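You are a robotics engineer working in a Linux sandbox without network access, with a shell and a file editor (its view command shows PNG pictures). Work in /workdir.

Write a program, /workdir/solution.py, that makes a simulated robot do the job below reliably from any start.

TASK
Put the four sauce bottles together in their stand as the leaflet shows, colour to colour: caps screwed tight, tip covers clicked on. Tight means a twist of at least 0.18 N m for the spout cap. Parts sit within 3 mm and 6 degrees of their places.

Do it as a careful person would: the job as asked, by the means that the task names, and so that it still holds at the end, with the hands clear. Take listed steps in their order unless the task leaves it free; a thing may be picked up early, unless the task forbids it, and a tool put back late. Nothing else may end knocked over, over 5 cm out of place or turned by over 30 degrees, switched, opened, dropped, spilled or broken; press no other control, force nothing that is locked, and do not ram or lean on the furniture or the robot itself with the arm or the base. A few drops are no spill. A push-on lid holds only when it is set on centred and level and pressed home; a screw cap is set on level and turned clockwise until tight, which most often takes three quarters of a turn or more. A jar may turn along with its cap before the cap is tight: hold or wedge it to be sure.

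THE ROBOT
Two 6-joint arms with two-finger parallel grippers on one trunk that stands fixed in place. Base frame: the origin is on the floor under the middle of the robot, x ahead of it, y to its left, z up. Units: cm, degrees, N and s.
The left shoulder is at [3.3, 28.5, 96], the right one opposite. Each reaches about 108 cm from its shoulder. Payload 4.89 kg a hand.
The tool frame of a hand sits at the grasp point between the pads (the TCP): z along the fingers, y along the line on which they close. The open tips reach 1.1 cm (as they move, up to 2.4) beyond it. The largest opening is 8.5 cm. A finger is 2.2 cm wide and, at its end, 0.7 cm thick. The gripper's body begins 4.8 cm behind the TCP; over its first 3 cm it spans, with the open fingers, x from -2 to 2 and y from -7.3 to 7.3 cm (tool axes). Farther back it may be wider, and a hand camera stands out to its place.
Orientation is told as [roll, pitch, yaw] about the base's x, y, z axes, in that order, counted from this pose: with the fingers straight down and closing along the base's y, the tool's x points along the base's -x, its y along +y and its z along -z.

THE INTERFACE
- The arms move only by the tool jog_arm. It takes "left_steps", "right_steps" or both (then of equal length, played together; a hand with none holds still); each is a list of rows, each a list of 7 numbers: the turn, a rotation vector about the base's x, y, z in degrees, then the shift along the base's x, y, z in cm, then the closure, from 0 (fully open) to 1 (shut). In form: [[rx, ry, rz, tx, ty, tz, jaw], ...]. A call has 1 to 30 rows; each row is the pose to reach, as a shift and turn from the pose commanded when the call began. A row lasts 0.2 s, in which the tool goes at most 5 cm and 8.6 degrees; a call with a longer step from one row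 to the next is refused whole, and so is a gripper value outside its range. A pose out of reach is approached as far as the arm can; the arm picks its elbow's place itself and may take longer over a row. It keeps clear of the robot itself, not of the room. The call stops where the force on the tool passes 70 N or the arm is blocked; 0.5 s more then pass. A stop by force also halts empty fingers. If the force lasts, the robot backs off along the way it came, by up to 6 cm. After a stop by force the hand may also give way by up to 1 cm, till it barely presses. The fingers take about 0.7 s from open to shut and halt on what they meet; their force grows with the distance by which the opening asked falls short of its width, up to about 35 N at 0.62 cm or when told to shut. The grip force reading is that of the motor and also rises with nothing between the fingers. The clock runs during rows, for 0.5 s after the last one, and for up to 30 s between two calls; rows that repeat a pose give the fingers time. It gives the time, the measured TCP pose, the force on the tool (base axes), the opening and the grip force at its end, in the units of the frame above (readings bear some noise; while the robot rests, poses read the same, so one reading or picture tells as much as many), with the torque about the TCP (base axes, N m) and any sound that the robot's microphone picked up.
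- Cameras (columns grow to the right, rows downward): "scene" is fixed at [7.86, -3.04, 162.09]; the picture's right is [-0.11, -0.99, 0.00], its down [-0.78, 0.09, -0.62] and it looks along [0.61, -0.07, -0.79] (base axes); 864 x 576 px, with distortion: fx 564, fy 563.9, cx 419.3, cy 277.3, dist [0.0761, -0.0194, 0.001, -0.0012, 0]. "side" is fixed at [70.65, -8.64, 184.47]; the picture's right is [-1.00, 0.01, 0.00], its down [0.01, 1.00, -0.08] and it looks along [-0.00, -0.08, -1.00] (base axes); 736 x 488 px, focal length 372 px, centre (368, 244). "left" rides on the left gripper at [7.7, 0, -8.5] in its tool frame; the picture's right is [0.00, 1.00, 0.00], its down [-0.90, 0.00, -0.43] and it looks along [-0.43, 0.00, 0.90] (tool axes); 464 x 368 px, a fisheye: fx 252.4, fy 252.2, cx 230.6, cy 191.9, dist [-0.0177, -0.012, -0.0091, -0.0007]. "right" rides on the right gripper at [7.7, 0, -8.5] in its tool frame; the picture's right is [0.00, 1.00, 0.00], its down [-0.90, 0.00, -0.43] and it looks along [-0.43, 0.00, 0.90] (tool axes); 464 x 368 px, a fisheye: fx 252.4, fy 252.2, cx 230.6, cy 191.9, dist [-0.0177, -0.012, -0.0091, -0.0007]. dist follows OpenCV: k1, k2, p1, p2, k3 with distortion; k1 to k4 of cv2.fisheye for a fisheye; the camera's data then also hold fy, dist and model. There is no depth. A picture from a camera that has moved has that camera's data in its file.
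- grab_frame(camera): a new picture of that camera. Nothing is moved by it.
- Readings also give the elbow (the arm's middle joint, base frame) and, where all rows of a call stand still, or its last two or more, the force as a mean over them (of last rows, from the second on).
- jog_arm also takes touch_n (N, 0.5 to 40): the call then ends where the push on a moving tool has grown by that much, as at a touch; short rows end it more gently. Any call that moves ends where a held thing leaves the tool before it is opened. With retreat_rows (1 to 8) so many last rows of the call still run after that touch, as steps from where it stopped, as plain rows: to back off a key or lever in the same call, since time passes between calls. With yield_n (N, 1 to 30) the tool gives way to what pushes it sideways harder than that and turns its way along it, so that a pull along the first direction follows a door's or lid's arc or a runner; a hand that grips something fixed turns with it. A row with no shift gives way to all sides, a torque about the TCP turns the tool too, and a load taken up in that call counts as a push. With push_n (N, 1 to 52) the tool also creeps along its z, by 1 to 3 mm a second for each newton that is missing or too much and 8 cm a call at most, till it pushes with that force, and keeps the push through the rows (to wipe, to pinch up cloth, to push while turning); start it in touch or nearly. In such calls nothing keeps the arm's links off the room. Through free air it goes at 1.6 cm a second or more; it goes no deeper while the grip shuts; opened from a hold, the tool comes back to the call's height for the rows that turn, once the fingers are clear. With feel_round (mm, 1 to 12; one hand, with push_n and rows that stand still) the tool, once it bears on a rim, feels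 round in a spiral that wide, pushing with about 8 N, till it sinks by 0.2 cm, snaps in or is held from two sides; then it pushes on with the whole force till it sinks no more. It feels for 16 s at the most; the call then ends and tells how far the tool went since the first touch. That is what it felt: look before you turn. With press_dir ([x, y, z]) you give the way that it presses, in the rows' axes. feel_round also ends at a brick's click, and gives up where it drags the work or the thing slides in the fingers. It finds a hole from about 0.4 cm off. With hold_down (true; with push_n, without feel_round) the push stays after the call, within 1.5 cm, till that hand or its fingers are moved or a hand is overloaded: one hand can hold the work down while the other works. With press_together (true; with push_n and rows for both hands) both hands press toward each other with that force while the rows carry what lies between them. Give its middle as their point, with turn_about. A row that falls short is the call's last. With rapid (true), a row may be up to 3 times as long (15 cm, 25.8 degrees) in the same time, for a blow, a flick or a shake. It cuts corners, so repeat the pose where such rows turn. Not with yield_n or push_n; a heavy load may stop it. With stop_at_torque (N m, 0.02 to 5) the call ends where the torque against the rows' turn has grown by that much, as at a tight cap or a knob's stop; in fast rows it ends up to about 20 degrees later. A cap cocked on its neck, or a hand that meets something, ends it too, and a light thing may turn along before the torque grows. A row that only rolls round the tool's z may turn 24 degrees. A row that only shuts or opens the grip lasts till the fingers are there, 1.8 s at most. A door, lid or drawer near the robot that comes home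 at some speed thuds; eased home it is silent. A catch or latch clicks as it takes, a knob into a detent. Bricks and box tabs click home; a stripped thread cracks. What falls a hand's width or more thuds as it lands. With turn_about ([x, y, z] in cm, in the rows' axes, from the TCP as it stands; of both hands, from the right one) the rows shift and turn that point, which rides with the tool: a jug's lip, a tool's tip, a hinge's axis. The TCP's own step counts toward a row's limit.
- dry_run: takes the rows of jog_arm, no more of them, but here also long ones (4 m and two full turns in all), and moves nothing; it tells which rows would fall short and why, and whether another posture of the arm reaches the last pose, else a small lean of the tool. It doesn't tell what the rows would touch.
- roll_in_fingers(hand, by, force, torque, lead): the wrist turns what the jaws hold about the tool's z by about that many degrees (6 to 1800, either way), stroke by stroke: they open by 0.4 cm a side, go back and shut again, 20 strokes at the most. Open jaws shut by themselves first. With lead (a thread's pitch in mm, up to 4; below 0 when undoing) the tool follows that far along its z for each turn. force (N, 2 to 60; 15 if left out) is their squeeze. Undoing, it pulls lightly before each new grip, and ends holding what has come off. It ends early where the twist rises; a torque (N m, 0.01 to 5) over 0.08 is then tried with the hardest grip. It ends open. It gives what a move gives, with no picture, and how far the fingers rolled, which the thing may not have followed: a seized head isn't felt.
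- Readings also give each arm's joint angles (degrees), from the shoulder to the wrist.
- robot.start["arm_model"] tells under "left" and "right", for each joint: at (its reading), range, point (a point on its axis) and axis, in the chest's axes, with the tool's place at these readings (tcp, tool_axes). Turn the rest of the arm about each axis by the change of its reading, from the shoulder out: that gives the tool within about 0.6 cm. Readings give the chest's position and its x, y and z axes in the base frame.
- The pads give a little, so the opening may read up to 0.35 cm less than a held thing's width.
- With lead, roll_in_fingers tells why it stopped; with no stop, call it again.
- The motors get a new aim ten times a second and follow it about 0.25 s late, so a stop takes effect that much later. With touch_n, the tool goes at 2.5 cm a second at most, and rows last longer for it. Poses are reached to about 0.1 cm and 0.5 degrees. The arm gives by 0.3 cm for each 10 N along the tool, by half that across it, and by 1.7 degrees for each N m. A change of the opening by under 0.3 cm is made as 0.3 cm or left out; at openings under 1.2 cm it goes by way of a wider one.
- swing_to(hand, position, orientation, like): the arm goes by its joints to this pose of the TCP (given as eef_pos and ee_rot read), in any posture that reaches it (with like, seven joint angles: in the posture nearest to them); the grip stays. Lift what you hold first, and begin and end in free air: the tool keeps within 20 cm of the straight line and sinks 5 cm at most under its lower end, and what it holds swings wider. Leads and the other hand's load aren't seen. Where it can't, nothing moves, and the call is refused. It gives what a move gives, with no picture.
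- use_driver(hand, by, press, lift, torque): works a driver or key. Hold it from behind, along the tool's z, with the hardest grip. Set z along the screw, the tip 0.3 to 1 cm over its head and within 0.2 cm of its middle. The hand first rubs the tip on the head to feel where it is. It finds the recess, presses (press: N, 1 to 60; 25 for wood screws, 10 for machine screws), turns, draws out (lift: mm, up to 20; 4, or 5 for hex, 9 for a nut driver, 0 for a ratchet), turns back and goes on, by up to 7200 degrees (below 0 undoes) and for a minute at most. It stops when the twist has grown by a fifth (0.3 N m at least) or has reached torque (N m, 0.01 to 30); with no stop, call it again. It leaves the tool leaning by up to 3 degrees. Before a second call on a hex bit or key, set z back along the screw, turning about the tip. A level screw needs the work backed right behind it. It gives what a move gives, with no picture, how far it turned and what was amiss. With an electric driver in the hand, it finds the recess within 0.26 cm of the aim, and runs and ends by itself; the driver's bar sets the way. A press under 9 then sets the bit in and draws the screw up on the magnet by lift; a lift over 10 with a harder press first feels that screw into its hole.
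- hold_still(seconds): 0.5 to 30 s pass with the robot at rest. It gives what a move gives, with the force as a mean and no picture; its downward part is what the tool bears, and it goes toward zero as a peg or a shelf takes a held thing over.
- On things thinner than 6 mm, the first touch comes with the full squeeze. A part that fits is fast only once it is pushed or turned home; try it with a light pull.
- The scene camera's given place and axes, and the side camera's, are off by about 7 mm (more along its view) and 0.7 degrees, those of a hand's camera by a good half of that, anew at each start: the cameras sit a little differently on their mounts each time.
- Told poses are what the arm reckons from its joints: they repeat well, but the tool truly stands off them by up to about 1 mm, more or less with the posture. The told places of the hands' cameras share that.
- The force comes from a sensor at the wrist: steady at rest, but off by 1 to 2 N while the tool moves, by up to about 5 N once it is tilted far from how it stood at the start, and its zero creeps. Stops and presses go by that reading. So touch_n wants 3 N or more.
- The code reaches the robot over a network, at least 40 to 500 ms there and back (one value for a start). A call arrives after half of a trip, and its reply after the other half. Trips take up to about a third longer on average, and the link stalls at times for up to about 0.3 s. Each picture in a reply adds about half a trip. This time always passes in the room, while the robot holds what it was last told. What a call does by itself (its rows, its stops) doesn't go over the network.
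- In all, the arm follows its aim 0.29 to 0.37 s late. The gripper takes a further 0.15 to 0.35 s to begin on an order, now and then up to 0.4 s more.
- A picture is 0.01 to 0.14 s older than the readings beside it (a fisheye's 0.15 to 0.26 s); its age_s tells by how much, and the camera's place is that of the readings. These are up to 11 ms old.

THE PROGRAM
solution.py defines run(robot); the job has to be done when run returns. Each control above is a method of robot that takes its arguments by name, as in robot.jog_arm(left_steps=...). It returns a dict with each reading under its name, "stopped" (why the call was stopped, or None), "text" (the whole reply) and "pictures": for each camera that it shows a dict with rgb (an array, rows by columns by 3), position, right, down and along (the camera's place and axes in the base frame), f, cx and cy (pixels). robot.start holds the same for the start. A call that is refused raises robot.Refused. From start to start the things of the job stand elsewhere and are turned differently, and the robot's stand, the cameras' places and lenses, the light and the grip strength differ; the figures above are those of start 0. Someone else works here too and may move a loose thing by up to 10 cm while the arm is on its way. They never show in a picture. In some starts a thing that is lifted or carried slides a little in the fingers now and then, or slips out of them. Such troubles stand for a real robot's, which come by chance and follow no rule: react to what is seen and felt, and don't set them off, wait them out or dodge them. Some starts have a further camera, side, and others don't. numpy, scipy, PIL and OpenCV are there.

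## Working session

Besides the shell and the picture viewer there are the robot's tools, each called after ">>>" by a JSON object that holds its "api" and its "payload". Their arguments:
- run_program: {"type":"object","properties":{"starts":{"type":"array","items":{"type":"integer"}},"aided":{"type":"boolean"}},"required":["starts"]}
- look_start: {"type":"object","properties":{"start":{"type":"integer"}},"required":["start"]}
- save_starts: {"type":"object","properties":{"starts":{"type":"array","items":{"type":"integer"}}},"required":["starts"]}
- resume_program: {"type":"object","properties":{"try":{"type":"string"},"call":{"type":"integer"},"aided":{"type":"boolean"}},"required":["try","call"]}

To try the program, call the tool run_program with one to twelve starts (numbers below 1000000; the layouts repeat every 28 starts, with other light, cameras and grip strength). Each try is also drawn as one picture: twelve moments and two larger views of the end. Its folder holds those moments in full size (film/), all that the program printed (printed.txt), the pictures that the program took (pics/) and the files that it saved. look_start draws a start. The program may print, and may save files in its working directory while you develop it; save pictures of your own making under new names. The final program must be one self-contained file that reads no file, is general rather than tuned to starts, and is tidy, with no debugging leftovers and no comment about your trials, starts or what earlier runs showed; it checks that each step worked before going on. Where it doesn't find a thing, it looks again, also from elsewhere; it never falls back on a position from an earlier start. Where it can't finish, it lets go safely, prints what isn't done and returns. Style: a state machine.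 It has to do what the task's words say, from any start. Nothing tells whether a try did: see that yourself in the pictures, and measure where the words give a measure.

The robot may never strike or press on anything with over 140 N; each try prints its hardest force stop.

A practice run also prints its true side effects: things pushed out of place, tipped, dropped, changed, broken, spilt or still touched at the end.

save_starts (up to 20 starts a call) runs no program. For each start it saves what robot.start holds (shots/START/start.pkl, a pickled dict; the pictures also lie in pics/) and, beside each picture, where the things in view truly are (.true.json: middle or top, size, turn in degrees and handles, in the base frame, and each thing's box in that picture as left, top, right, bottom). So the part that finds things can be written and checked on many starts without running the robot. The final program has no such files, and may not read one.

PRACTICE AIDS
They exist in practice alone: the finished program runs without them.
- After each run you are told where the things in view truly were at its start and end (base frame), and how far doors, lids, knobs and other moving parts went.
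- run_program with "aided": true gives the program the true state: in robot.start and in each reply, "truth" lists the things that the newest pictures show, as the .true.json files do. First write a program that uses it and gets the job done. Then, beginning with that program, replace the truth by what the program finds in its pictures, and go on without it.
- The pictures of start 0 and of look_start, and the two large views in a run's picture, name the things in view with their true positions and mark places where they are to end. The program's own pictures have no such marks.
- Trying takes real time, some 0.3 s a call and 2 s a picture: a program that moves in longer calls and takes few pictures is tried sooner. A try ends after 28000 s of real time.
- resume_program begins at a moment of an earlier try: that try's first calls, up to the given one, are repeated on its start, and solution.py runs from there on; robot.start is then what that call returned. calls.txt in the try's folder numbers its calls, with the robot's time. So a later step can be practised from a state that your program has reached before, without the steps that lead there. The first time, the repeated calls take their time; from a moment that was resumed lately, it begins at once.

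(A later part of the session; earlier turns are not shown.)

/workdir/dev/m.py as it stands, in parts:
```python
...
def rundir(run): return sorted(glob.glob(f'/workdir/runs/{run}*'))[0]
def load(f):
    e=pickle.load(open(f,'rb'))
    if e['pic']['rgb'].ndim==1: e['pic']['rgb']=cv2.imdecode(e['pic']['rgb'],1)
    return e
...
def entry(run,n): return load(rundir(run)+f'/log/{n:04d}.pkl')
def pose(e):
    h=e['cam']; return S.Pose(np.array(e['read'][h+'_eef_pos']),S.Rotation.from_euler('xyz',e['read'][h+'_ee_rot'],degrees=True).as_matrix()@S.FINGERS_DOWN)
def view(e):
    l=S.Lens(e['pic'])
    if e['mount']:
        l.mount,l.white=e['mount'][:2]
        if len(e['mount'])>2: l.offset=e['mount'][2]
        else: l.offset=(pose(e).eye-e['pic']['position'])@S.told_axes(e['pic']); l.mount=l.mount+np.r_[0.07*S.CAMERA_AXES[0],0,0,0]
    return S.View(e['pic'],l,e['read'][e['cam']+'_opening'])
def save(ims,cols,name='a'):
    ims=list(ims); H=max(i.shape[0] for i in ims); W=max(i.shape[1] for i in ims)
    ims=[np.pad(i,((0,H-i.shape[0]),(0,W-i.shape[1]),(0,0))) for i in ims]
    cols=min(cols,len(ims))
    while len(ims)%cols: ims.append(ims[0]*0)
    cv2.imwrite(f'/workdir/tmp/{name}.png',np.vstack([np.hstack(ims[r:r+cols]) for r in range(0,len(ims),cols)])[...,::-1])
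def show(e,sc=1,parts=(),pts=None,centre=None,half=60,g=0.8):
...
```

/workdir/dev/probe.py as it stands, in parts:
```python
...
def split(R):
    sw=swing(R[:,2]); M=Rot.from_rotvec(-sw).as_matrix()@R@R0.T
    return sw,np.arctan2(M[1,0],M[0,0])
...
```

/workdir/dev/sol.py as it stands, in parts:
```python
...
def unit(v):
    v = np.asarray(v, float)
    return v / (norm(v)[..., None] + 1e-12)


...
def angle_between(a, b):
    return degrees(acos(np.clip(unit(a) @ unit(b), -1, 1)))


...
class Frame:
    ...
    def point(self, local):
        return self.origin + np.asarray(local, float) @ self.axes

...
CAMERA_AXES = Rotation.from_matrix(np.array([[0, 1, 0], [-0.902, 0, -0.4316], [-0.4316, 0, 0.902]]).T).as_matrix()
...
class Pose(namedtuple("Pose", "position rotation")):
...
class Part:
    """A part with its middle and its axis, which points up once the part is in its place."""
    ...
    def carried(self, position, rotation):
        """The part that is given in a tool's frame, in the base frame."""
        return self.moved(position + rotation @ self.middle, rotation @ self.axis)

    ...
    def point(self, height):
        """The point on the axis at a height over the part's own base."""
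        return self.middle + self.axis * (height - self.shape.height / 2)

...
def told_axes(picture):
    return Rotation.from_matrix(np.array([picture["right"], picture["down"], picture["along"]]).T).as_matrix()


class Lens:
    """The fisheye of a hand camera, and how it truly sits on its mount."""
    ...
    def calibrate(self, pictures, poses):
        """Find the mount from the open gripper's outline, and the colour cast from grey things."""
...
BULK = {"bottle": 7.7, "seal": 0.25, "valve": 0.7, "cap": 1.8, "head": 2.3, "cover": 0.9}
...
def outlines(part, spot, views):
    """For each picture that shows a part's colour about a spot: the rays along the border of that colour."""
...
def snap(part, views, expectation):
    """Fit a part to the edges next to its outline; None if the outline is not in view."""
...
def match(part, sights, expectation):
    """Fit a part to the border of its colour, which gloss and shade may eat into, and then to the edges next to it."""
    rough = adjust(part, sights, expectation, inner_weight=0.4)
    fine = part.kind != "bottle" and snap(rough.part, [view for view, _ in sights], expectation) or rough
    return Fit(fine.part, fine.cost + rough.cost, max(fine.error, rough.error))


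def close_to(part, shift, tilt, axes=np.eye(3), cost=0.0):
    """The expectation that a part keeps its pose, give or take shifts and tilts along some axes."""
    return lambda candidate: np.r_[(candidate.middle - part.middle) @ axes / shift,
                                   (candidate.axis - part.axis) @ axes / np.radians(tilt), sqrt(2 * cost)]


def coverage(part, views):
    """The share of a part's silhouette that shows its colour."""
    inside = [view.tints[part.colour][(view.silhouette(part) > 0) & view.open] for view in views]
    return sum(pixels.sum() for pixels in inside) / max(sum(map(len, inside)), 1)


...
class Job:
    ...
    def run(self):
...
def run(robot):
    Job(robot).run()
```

View /workdir/tmp/a.png

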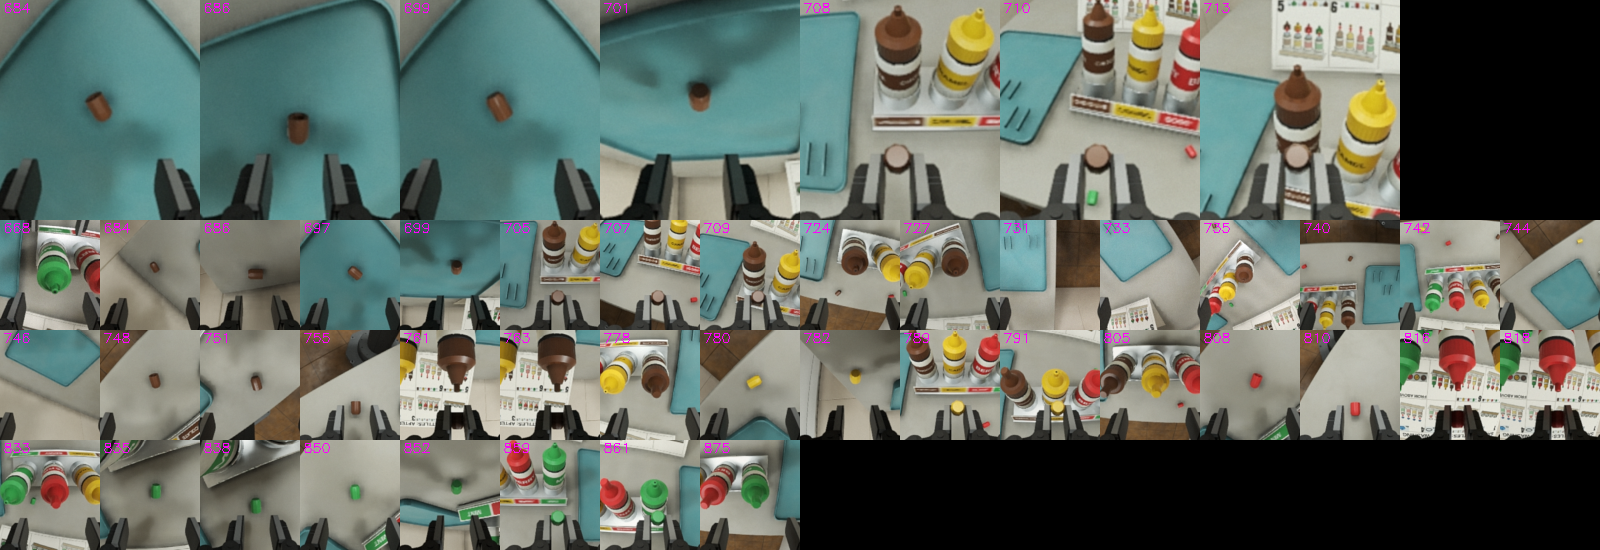

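```bash
cd /workdir/dev; cat >> m.py <<'E'
import json, functools
def pure_pic(run,n):
    f=glob.glob(rundir(run)+f'/pics/{n:03d}_*.png')[0]; p=json.load(open(f[:-4]+'.json')); p['rgb']=cv2.imread(f)[...,::-1].copy(); p['cam']=f[:-4].split('_')[-1]
    R=S.told_axes(p)@S.CAMERA_AXES.T; p['pose']=S.Pose(np.array(p['position'])-R@(S.CAMERA_PLACE+([.08,.06,.07] if p['cam']=='right' else [0,.02,.04])),R); return p
@functools.lru_cache(None)
def pure_lens(run,cam):
    ns=[int(os.path.basename(f)[:3]) for f in sorted(glob.glob(rundir(run)+f'/pics/???_{cam}.png'))][1:5 if cam=='right' else 4]; P=[pure_pic(run,n) for n in ns]
    l=S.Lens(P[0]); l.calibrate(P,[p['pose'] for p in P]); return l
def pure_entry(run,n,opening,**more):
    p=pure_pic(run,n); h=p['cam']; l=pure_lens(run,h)
    return dict(tag=f'{run[-2:]} {n}',run=run,n=n,cam=h,pic=p,mount=(l.mount,l.white,l.offset),read={h+'_eef_pos':p['pose'].position,h+'_ee_rot':S.Rotation.from_matrix(p['pose'].rotation@S.FINGERS_DOWN).as_euler('xyz',degrees=True),h+'_opening':opening},**more)
E
cat > /tmp/c16.py <<'E'
from m import *
D=[]
for d in sorted(glob.glob('/workdir/runs/03[67]*')+glob.glob('/workdir/runs/042*')):
    prev=None
    for f in sorted(glob.glob(d+'/log/[0-9]*.pkl')):
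        e=load(f); e['run']=os.path.basename(d)
        if e['state']=='bring' and prev=='pick_up' and e['kind'] in('valve','cap','cover'): D.append(e)
        prev=e['state']
c=entry('042_start64',757)['held']; v=[e for e in D if e['kind']=='valve'][-1]['held']
def cov(col): return S.Part('cover',col,c.middle,c.axis)
for run,n,h in(('043_start68',708,cov('brown')),('043_start68',710,cov('brown')),('043_start68',766,cov('brown')),('043_start67',705,cov('brown')),('043_start67',707,cov('brown')),('043_start68',837,cov('red')),('043_start68',254,v),('043_start68',276,v)):
    D.append(pure_entry(run,n,1.38 if h.kind=='cover' else 1.25,held=h,kind=h.kind))
pickle.dump(D,open('/workdir/tmp/held.pkl','wb'))
E
./py /tmp/c16.py; cat > /tmp/c17.py <<'E'
from m import *
D=pickle.load(open('/workdir/tmp/held.pkl','rb')); ims=[]; R=[]
for e in D:
    P=pose(e); v=view(e); h=e['held']; part=S.Part(h.kind,h.colour,h.middle,h.axis).carried(*P); T=P.rotation
    sight=S.unit(part.middle-v.origin)
    steady=S.close_to(part,(0.12,0.04,0.02),(1.5,0.7,1.5),np.array([np.cross(T[:,1],sight),T[:,1],sight]).T); slid=S.close_to(part,(0.3,0.04,0.7),(15.,0.7,15.),T,S.UNLIKELY)
    a=S.snap(part,[v],steady); s=S.outlines(part,part.point(S.BULK[part.kind]),[v])
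    b,c=(S.match(part,s,x) for x in(steady,slid)) if s else (a,a); cf=S.snap(c.part,[v],slid)
    R.append((h.kind,a.cost,a.error,S.coverage(a.part,[v])))
    if e['run'][:3]=='043' or c.cost<b.cost+3 or b.error>1.3 or a.error>.9:
        print(e['run'][-2:],e['n'],h.colour,h.kind,'snap %.1f/%.2f cov %.2f | steady %.1f/%.2f cov %.2f | slid %.1f/%.2f fine %.1f tilt %.0f'%(a.cost,a.error,S.coverage(a.part,[v]),b.cost,b.error,S.coverage(b.part,[v]),c.cost,c.error,cf.cost,S.angle_between(c.part.axis,part.axis)),(a.part.middle-part.middle)@T)
        ims.append(show(dict(e,tag='%s %d'%(e['run'][-2:],e['n'])),2.5,[a.part],centre=part.middle,half=40))
for k in('valve','cap','cover'): print(k,np.percentile([r[1:] for r in R if r[0]==k],[0,50,90,100],axis=0).T.ravel())
save(ims,7)
E
./py /tmp/c17.py
```

```text
29 189 yellow cover snap 11.0/0.69 cov 0.94 | steady 52.4/2.61 cov 0.94 | slid 52.7/1.87 fine 17.8 tilt 21 [ 0.07 -0.02  0.04]
29 325 yellow cover snap 11.3/0.79 cov 0.92 | steady 55.3/2.57 cov 0.93 | slid 53.0/1.88 fine 18.7 tilt 29 [ 0.08 -0.02  0.05]
41 171 green cover snap 8.8/0.58 cov 0.96 | steady 42.6/2.21 cov 0.96 | slid 48.5/1.89 fine 13.5 tilt 11 [ 0.03 -0.    0.01]
51 179 brown cover snap 10.9/0.71 cov 0.75 | steady 29.4/1.35 cov 0.75 | slid 35.3/1.24 fine 12.2 tilt 12 [0.01 0.01 0.  ]
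31 326 brown cap snap 7.2/0.39 cov 0.95 | steady 22.6/0.96 cov 0.95 | slid 24.1/0.84 fine 8.2 tilt 1 [-0.2   0.01 -0.2 ]
38 547 brown cover snap 11.0/0.73 cov 0.89 | steady 64.7/2.57 cov 0.70 | slid 58.2/2.26 fine 18.4 tilt 19 [0.02 0.   0.01]
38 565 brown cover snap 11.4/0.76 cov 0.90 | steady 68.1/3.01 cov 0.70 | slid 59.2/2.45 fine 19.8 tilt 16 [ 0.02 -0.    0.01]
38 583 brown cover snap 9.5/0.69 cov 0.90 | steady 69.4/3.19 cov 0.69 | slid 61.8/2.58 fine 19.0 tilt 21 [-0.02 -0.01 -0.02]
38 749 yellow cover snap 12.6/0.96 cov 0.96 | steady 20.9/0.94 cov 0.95 | slid 25.3/0.64 fine 14.5 tilt 8 [ 0.03 -0.03  0.02]
38 796 red cover snap 6.7/0.44 cov 0.48 | steady 26.0/1.58 cov 0.48 | slid 32.2/1.51 fine 7.6 tilt 4 [0.05 0.   0.04]
42 311 blue valve snap 13.0/0.95 cov 0.79 | steady 34.4/1.55 cov 0.77 | slid 42.2/1.43 fine 19.0 tilt 5 [0.08 0.04 0.06]
42 503 yellow cap snap 4.4/0.36 cov 0.95 | steady 24.9/1.30 cov 0.95 | slid 35.3/1.29 fine 9.0 tilt 1 [-0.02 -0.04 -0.  ]
42 754 brown cover snap 9.1/0.61 cov 0.93 | steady 66.9/2.93 cov 0.73 | slid 73.6/2.03 fine 31.5 tilt 1 [0.02 0.02 0.01]
42 772 brown cover snap 10.0/0.65 cov 0.91 | steady 65.2/2.91 cov 0.71 | slid 74.4/2.07 fine 28.1 tilt 18 [0.02 0.   0.01]
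60 560 brown cover snap 2.1/0.25 cov 0.73 | steady 67.6/2.94 cov 0.45 | slid 52.8/1.95 fine 20.8 tilt 28 [-0.03 -0.01 -0.02]
62 599 brown cover snap 1.2/0.19 cov 0.92 | steady 77.5/2.16 cov 0.58 | slid 88.6/2.16 fine 33.8 tilt 1 [-0.01 -0.01 -0.  ]
63 589 brown cover snap 4.4/0.41 cov 0.87 | steady 76.2/2.93 cov 0.59 | slid 56.5/2.12 fine 20.2 tilt 5 [-0.03 -0.   -0.02]
64 757 brown cover snap 7.0/0.61 cov 0.39 | steady 68.5/3.15 cov 0.24 | slid 64.0/2.71 fine 17.7 tilt 18 [-0.01 -0.03 -0.01]
64 849 yellow cover snap 10.1/0.80 cov 0.94 | steady 63.3/2.94 cov 0.94 | slid 66.8/2.05 fine 24.6 tilt 31 [0.02 0.01 0.01]
68 708 brown cover snap 1.7/0.22 cov 0.44 | steady 14.8/0.99 cov 0.44 | slid 25.3/0.90 fine 7.6 tilt 0 [ 0.01 -0.01  0.01]
68 710 brown cover snap 1.8/0.21 cov 0.90 | steady 15.9/1.04 cov 0.89 | slid 35.7/0.92 fine 16.7 tilt 19 [ 0.01 -0.01  0.01]
68 766 brown cover snap 10.6/0.49 cov 0.95 | steady 78.2/2.17 cov 0.55 | slid 82.8/2.33 fine 35.3 tilt 20 [-0.08 -0.   -0.06]
67 705 brown cover snap 1.8/0.24 cov 0.69 | steady 95.4/2.48 cov 0.32 | slid 76.4/2.20 fine 28.7 tilt 17 [-0.    0.01 -0.  ]
67 707 brown cover snap 1.6/0.23 cov 0.59 | steady 15.3/1.06 cov 0.59 | slid 27.3/1.05 fine 7.6 tilt 0 [-0.    0.01 -0.  ]
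68 837 red cover snap 10.9/0.56 cov 0.98 | steady 16.6/0.52 cov 0.98 | slid 27.7/0.70 fine 18.3 tilt 10 [-0.03 -0.01 -0.02]
68 254 blue valve snap 1.2/0.18 cov 0.99 | steady 34.3/1.85 cov 0.99 | slid 45.4/1.86 fine 6.7 tilt 1 [-0.03 -0.01 -0.02]
68 276 blue valve snap 1.8/0.22 cov 1.00 | steady 37.9/1.99 cov 1.00 | slid 48.5/2.02 fine 6.8 tilt 1 [-0.03 -0.01 -0.02]
valve [ 0.55  1.76  3.3  12.97  0.11  0.2   0.26  0.95  0.79  1.    1.    1.  ]
cap [2.68 4.05 7.25 8.38 0.26 0.37 0.48 0.57 0.91 0.98 0.99 0.99]
cover [ 0.49  5.48 11.04 12.64  0.1   0.44  0.76  0.96  0.39  0.92  0.97  1.  ]
```

View /workdir/tmp/a.png

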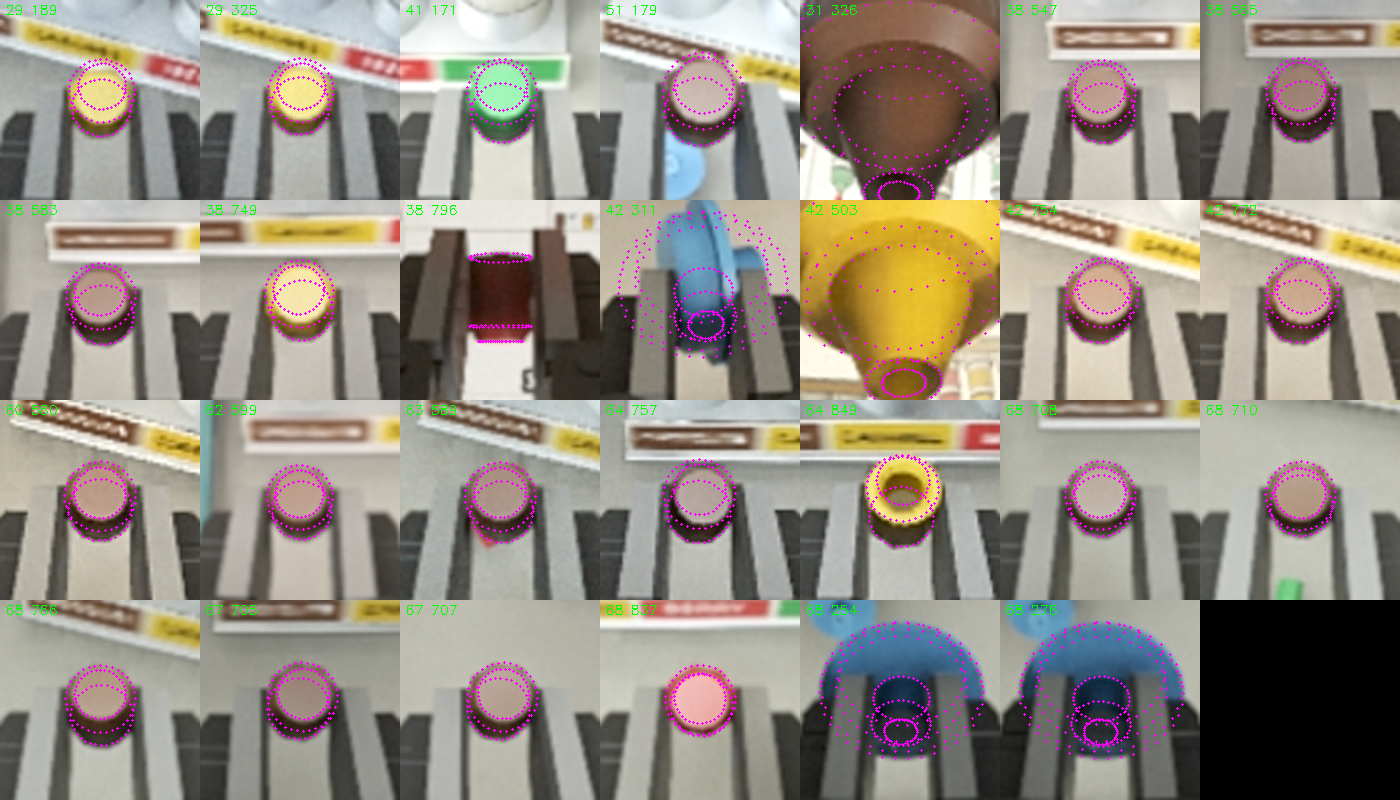

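```bash
cd /workdir/dev && wc -l src/* && cat src/5_fits*
```

```text
   222 src/1_base.py
   247 src/2_parts.py
   189 src/3_vision.py
   221 src/4_survey.py
   341 src/5_fits.py
   296 src/6_arm.py
   274 src/7_plan.py
   510 src/8_job.py
  2300 total


# ----------------------------------------------------------- finding things by their colours

# For each kind: the tilts at which it comes to rest (with a cost for the rare ones), the height of the
# middle of its outline over its base, and the least and the most area of that outline.
RESTS = {"bottle": {0: 0, 90: 0}, "valve": {0: 0, 143: 3, 180: 6}, "cap": {0: 0, 90: 0, 121: 0},
         "cover": {90: 0, 0: 0, 180: 0.5}}
BULK = {"bottle": 7.7, "seal": 0.25, "valve": 0.7, "cap": 1.8, "head": 2.3, "cover": 0.9}
AREAS = {"bottle": (12.0, 27.0), "valve": (3.5, 14.0), "cap": (9.0, 25.0), "cover": (1.2, 4.5)}
LEAST_COVERAGE = {"bottle": 0.0, "valve": 0.88, "cap": 0.7}
LYING_HEIGHT = {"bottle": 3.8, "valve": 0.8, "cap": 2.0, "cover": 0.7}

Fit = namedtuple("Fit", "part cost error")
LOOSEST_FIT = 1.8  # the mean distance in pixels between a part's outline and its edges in the picture
UNLIKELY = 6.0  # the cost of taking it that a part leans on a rim, or has slid in the fingers
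LEAST_TILT = 7.0  # the least tilt that can be told from noise


def sightings(view, room, kind, colour):
    """Spots where a picture shows a blob of a part's colour and size that no known tall thing explains."""
    spots = []
    for blob in view.blobs(colour):
        spot = view.on_level(blob.ray, TABLE_TOP + LYING_HEIGHT[kind])
        spot = view.on_level(blob.ray, room.floor_under(spot) + LYING_HEIGHT[kind])
        least, most = AREAS[kind]
        if (least < blob.solid_angle * norm(spot - view.origin) ** 2 < most and blob.wholeness > 0.75
                and room.inside_table(spot) > 0 and not room.hides(view.origin, spot)):
            spots.append(spot)
    return spots


def find_parts(views, room, kind, colour, count):
    """Up to count loose parts of a kind and colour, the ones that are seen best."""
    spots = [(spot, 1 / view.scale(spot)) for view in views for spot in sightings(view, room, kind, colour)]
    found = []
    while spots and len(found) < count:
        places, weights = map(np.array, zip(*spots))
        near = norm(places[:, None] - places) < 1.5
        group = near[(near @ weights).argmax()]
        spot = np.average(places[group], 0, weights[group])
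        spots = [entry for entry in spots if norm(entry[0] - spot) > 2.5]
        if not any(other.colour == colour and other.distance(spot[None])[0] < 0.3 for other in room.parts):
            fit = fit_resting(Part(kind, colour, spot), spot, views, room)
            if fit and fit.error < 1.2:
                found.append(fit.part)
    return found


def outlines(part, spot, views):
    """For each picture that shows a part's colour about a spot: the rays along the border of that colour."""
    sights = []
    reach = (3.4 if part.kind == "bottle" else hypot(part.shape.radius, part.shape.height - BULK[part.kind])) + 0.8
    for view in views:
        way, distance = unit(spot - view.origin), norm(spot - view.origin)
        blobs = [blob for blob in view.blobs(part.colour) if len(blob.border) > 8
                 and (norm(blob.border - way) * distance < reach).mean() > 0.3]
        if blobs:
            blob = max(blobs, key=lambda blob: blob.solid_angle)
            rays = blob.border[norm(blob.border - way) * distance < reach]
            sights.append((view, rays[::len(rays) // 60 + 1]))
    return sights


def adjust(part, sights, expectation, inner_weight=1.0):
    """Shift and tilt a part until its outline runs along the rays, within what is expected of it."""
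    first, second = across(part.axis)

    def trial(change):
        return part.moved(part.middle + change[:3], part.axis + change[3] * first + change[4] * second)

    def misses(candidate):
        pixels = [candidate.miss(view.origin, rays) / view.scale(part.middle) for view, rays in sights]
        return [np.maximum(miss, miss * inner_weight) for miss in pixels]

    def errors(change):
        candidate = trial(change - 1)
        weighted = [np.sign(miss) * np.sqrt(np.log1p(2 * miss ** 2) * 25 / max(len(miss), 25))
                    for miss in misses(candidate)]
        return np.concatenate(weighted + [expectation(candidate)])

    result = least_squares(errors, np.ones(5), diff_step=3e-3, max_nfev=20, ftol=1e-3,
                           x_scale=[1, 1, 1, 0.4, 0.4])
    fitted = trial(result.x - 1)
    return Fit(fitted, result.cost, np.minimum(np.abs(np.concatenate(misses(fitted))), 4).mean())


def snap(part, views, expectation):
    """Fit a part to the edges next to its outline; None if the outline is not in view."""
    fit = None
    for reach in (4, 3):
        edges = [(view, view.blob(border, reach).border) for view in views for border in borders(view.silhouette(part))]
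        edges = [(view, rays[::len(rays) // 80 + 1]) for view, rays in edges if len(rays) > 8]
        if edges:
            fit = adjust(part, edges, expectation)
            part = fit.part
    return fit


def match(part, sights, expectation):
    """Fit a part to the border of its colour, which gloss and shade may eat into, and then to the edges next to it."""
    rough = adjust(part, sights, expectation, inner_weight=0.4)
    fine = part.kind != "bottle" and snap(rough.part, [view for view, _ in sights], expectation) or rough
    return Fit(fine.part, fine.cost + rough.cost, max(fine.error, rough.error))


def close_to(part, shift, tilt, axes=np.eye(3), cost=0.0):
    """The expectation that a part keeps its pose, give or take shifts and tilts along some axes."""
    return lambda candidate: np.r_[(candidate.middle - part.middle) @ axes / shift,
                                   (candidate.axis - part.axis) @ axes / np.radians(tilt), sqrt(2 * cost)]


def coverage(part, views):
    """The share of a part's silhouette that shows its colour."""
    inside = [view.tints[part.colour][(view.silhouette(part) > 0) & view.open] for view in views]
    return sum(pixels.sum() for pixels in inside) / max(sum(map(len, inside)), 1)


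def confirm(part, views, expectation):
    """A part whose colour is washed out or runs into that of others, by its edges alone; None if they do not fit."""
    fit = snap(part, views, expectation)
    return fit.part if fit and fit.error < LOOSEST_FIT else None


def slit_depth(valve, view):
    """How clearly a picture shows a dark spot on the top of a valve."""
    pixel = view.scale(valve.top)
    smooth = cv2.GaussianBlur(view.light, (0, 0), 0.12 / pixel)
    xx, yy, xy = (cv2.Sobel(smooth, -1, *orders) for orders in ((2, 0), (0, 2), (1, 1)))
    dip = ((xx + yy) / 2 - np.hypot((xx - yy) / 2, xy)) * (0.6 / pixel) ** 2
    return sample(dip, view.project(valve.top) + grid(span(0.3, 0.05), span(0.3, 0.05)) / pixel).max()


def shows_bore(view, end, axis):
    """Whether a picture shows a dark hole, with a brighter rim all round, in one end of a cover."""
    rims = ring(0.42, 0.22, 24) + grid(span(0.15, 0.05), span(0.15, 0.05), [0])[:, None, None]
    sectors = np.split(end + rims @ np.array([*across(axis), axis]), 6, axis=2)
    return np.min([contrast([view], sector) for sector in sectors], 0).max() > 0.24


def doubt(part, views):
    """A cost for a pose that the outline cannot tell from another, by the marks on the part's ends."""
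    cost = 0.0
    for view in views:
        slant = angle_between(view.origin - part.middle, part.axis)
        if view.scale(part.top) > 0.085:
            continue
        if part.kind == "valve" and slant < 60:
            cost += 4 * (1.7 - min(slit_depth(part, view), 4))
        elif part.kind == "cover" and slant < 50:
            cost += UNLIKELY * shows_bore(view, part.top, part.axis)
        elif part.kind == "cover" and slant > 115:
            cost -= UNLIKELY * shows_bore(view, part.point(0), part.axis)
    return cost


def fit_resting(part, spot, views, room):
    """The pose of a part that rests on the table or a tray about a spot; None if no picture shows it."""
    views = sorted((view for view in views if view.shows(spot) and not room.hides(view.origin, spot, [part])),
                   key=lambda view: view.scale(spot))[:3]
    sights = outlines(part, spot, views)
    if not sights:
        return None
    floor, fits = room.floor_under(spot), []
    centres = (spot, sights[0][0].on_level(sights[0][1].mean(0), floor + LYING_HEIGHT[part.kind]))
    for tilt, rarity in RESTS[part.kind].items():
        def at_rest(candidate, tilt=radians(tilt), rarity=rarity):
            axis = sin(tilt) * unit(candidate.axis * FLAT) + cos(tilt) * UP
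            return np.r_[(candidate.lowest - floor) / 0.05, (candidate.axis - axis) / 0.02, sqrt(2 * rarity)]

        guesses = []
        for centre, azimuth in product(centres, range(0, 360, 20) if tilt % 180 else (0,)):
            axis = sin(radians(tilt)) * heading(azimuth) + cos(radians(tilt)) * UP
            middle = centre + axis * (part.shape.height / 2 - BULK[part.kind])
            guesses.append(part.moved(middle, axis).resting_on(floor))
        guesses.sort(key=lambda guess: sum(np.abs(guess.miss(view.origin, rays)).mean() for view, rays in sights))
        fits.append(match(guesses[0], sights, at_rest))
        first = fits[-1].part
        if tilt == 90:
            fits.append(match(first.moved(first.middle, -first.axis), sights, at_rest))
        elif tilt % 180:
            fits.append(match(next(guess for guess in guesses if guess.axis * FLAT @ first.axis < 0), sights, at_rest))

    def cost(fit):
        return fit.cost + doubt(fit.part, views)

    fits = sorted((fit._replace(part=fit.part.resting_on(floor)) for fit in fits), key=cost)
    if part.kind != "bottle" and room.to_steps(fits[0].part.middle) < part.shape.size:
        fits += [match(fit.part, sights, close_to(fit.part, (1.0, 1.0, 0.3), 15.0, cost=UNLIKELY)) for fit in fits]
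    return min(fits, key=cost)


def fit_expected(part, views, *expectations):
    """The pose of a part that meets one of some expectations best; None if no picture shows it about there."""
    sights = outlines(part, part.point(BULK[part.kind]), views)
    if not sights:
        return None
    fit = min((match(part, sights, expectation) for expectation in expectations), key=lambda fit: fit.cost)
    return fit.part if fit.error < LOOSEST_FIT else None


# Circular edges, each (radius, 1 if it is brighter outside else -1).
MOUTH_EDGES = ((MOUTH_RADIUS, 1),)
SEAL_EDGES = ((SEAL_RADIUS + SEAL_CORD, 1), (SEAL_RADIUS - SEAL_CORD, -1))
FLANGE_EDGES, FLANGE_HEIGHT = ((SHAPES["valve"].radius, -1),), 0.82


def fit_ring(views, centre, edges, reach, layer="light", limit=0.6):
    """The centre of level circular edges, and their contrast."""
    gap = max(0.08, 1.2 * min(view.scale(centre) for view in views))
    pattern = np.concatenate([ring(radius + side * gap, radius - side * gap) for radius, side in edges], 1)
    frame, score = search(pattern, lambda pairs: contrast(views, pairs, layer, limit), Frame(centre, 0),
                          [(reach, gap), (reach, gap), FIXED])
    return frame.origin, score


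def cord_contrast(views, middles, axes):
    """For many poses of a seal: how much darker its cord is than what lies on either side of it."""
    first = unit(np.cross(axes, [1, 0, 0]))
    outward = ring(1, 1, 32)[0] @ np.stack([first, np.cross(axes, first), axes], 1)
    cord, total = middles[:, None] + (SEAL_RADIUS - 0.04) * outward, 0
    for view, side in product(views, (1, -1)):
        aside = side * unit(np.cross(np.cross(axes[:, None], outward), cord - view.origin))
        pairs = np.stack([cord + aside * (SEAL_CORD + gap) for gap in (0.11, -0.11)], 1)
        total = total + contrast([view], pairs, limit=0.6)
    return total / (2 * len(views))


def fit_seal(views, families):
    """The seal that shows best among some families of poses; None if none shows well.

    Each family is a function from changes to middles and axes, the changes' reaches, and the trust in it.
    """
    seal, best = None, 0.2
    for poses, reaches, trust in families:
        found = differential_evolution(lambda changes: -trust * cord_contrast(views, *poses(changes.T)),
                                       np.outer(reaches, (-1, 1)), seed=0, popsize=40, tol=0.002, recombination=0.9,
                                       strategy="randtobest1bin", polish=False, vectorized=True, updating="deferred")
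        if -found.fun > best:
            middles, axes = poses(found.x[None])
            seal, best = Part("seal", "black", middles[0], axes[0]), -found.fun
    return seal


def refit_seal(seal, views, room):
    """A loose seal on a bottle, on its ribs or on the ground; it takes two pictures to tell that it leans."""
    sight = views[0].origin - seal.middle

    def poses(changes, floor=None):
        middles, axes = seal.middle + changes[:, :3] * FLAT, unit(changes[:, [2, 3, 3]] * FLAT + UP)
        floor = floor or room.floor_under(middles + SEAL_RADIUS * unit(axes * FLAT))
        rise = floor + SEAL_CORD + SEAL_RADIUS * norm(axes * FLAT) - seal.middle[2]
        return middles + np.outer(rise, sight / sight[2]), axes

    if seal.lowest > CUP_RIM:
        return fit_seal(views, [(partial(poses, floor=CUP_FLOOR + height), (1, 1, slope, slope), 1.0)
                                for height, slope in ((SHOULDER, 0.6), (BOTTLE_HEIGHT, 0))])
    flat = [(partial(poses, floor=floor), (1, 1, 0, 0), 1.0) for floor in (RIB_TOP, room.floor_under(seal.middle))]
    return fit_seal(views, flat + [(poses, (1, 1, 1.2, 1.2), 0.93)] * (len(views) > 1))


def refit_held_seal(seal, view, tool_axes):
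    """A seal that is held by its cord, as it was taken or else turned about that point."""
    lever = tool_axes[:, 1] * SEAL_OFFSET * np.sign((seal.middle - view.origin) @ tool_axes[:, 1])

    def poses(changes):
        turns = Rotation.from_rotvec(changes[:, 3:] @ tool_axes.T[:2], degrees=True)
        return seal.middle - lever + turns.apply(lever) + changes[:, :3] @ tool_axes.T, turns.apply(seal.axis)

    return fit_seal([view], [(poses, (0.6, 0.3, 0, 0, 0), 1.0), (poses, (0.8, 0.04, 0.7, 25, 25), 0.88)])


def find_mouth(views, expected):
    """The middle of a standing bottle's mouth; None if it is not about where it is expected."""
    centre, score = fit_ring(views, expected, MOUTH_EDGES, 1.0)
    return centre if score > 0.1 else None


def find_flange(views, valve):
    """The middle of a fitted valve's flange; None if it is not about where it is expected."""
    centre, score = fit_ring(views, valve.point(FLANGE_HEIGHT), FLANGE_EDGES, 1.0, "chroma", 2.0)
    return centre if score > 0.15 else None


def refit(part, views, room):
    """A loose part as close pictures show it; None if it is not there."""
    if part.kind == "seal":
        return refit_seal(part, views, room)
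    if part.kind == "bottle" and part.tilt < 10:
        mouth = find_mouth(views, part.top)
        return None if mouth is None else part.moved(at_height(mouth, part.middle[2]))
    if part.lowest > CUP_RIM:
        return fit_expected(part, views, close_to(part, 0.5, 12.0))
    fit = fit_resting(part, part.point(BULK[part.kind]), views, room)
    if fit and fit.error < LOOSEST_FIT:
        return fit.part
    seen = confirm(part, views, close_to(part, (0.2, 0.2, 0.05), (6.0, 6.0, 1.0)))
    return seen if seen and coverage(seen, views) > 0.45 else None


def refit_held(part, view, tool_axes):
    """A part between the pads, along which it may have slid and about whose line it may have turned."""
    if part.kind == "seal":
        return refit_held_seal(part, view, tool_axes)
    sight = unit(part.middle - view.origin)
    steady = close_to(part, (0.12, 0.04, 0.02), (1.5, 0.7, 1.5),
                      np.array([np.cross(tool_axes[:, 1], sight), tool_axes[:, 1], sight]).T)
    slid = close_to(part, (0.3, 0.04, 0.7), (15.0, 0.7, 15.0), tool_axes, UNLIKELY)
    seen = fit_expected(part, [view], steady, slid)
    if part.kind == "cover":
        seen = seen or confirm(part, [view], steady)
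        return seen.moved(seen.middle, -seen.axis) if seen and doubt(seen, [view]) > 0 else seen
    return seen if seen and coverage(seen, [view]) >= LEAST_COVERAGE[part.kind] else None


def locate_fitted(part, view):
    """A point on the axis of a fitted part; None if it is not about where it is expected."""
    if part.kind == "bottle":
        return find_mouth([view], part.top)
    if part.kind == "seal":
        centre, score = fit_ring([view], part.middle, SEAL_EDGES, 0.4)
        return centre if score > 0.15 else None
    if part.kind == "valve":
        return find_flange([view], part)
    if part.kind == "cap":
        head = Part("head", part.colour, part.middle - UP * SEAL_CORD)
        seen = fit_expected(head, [view], close_to(head, (0.5, 0.5, 0.02), 0.3))
        return seen and seen.middle
    return part.middle if coverage(part, [view]) > 0.4 else None


def detect(views, room, kind, colour, count):
    """Up to count loose parts of a kind and colour that are not known yet."""
    if kind == "seal":
        found = find_seals(views, room)
    elif kind == "bottle":
        found = [bottle for bottle in find_bottles(views, room) if bottle.colour == colour]
    else:
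        found = []
    found = [part for part in found if all(norm(part.middle - other.middle) > 3 for other in room.parts)]
    return found[:count] if found or kind == "seal" else find_parts(views, room, kind, colour, count)
```

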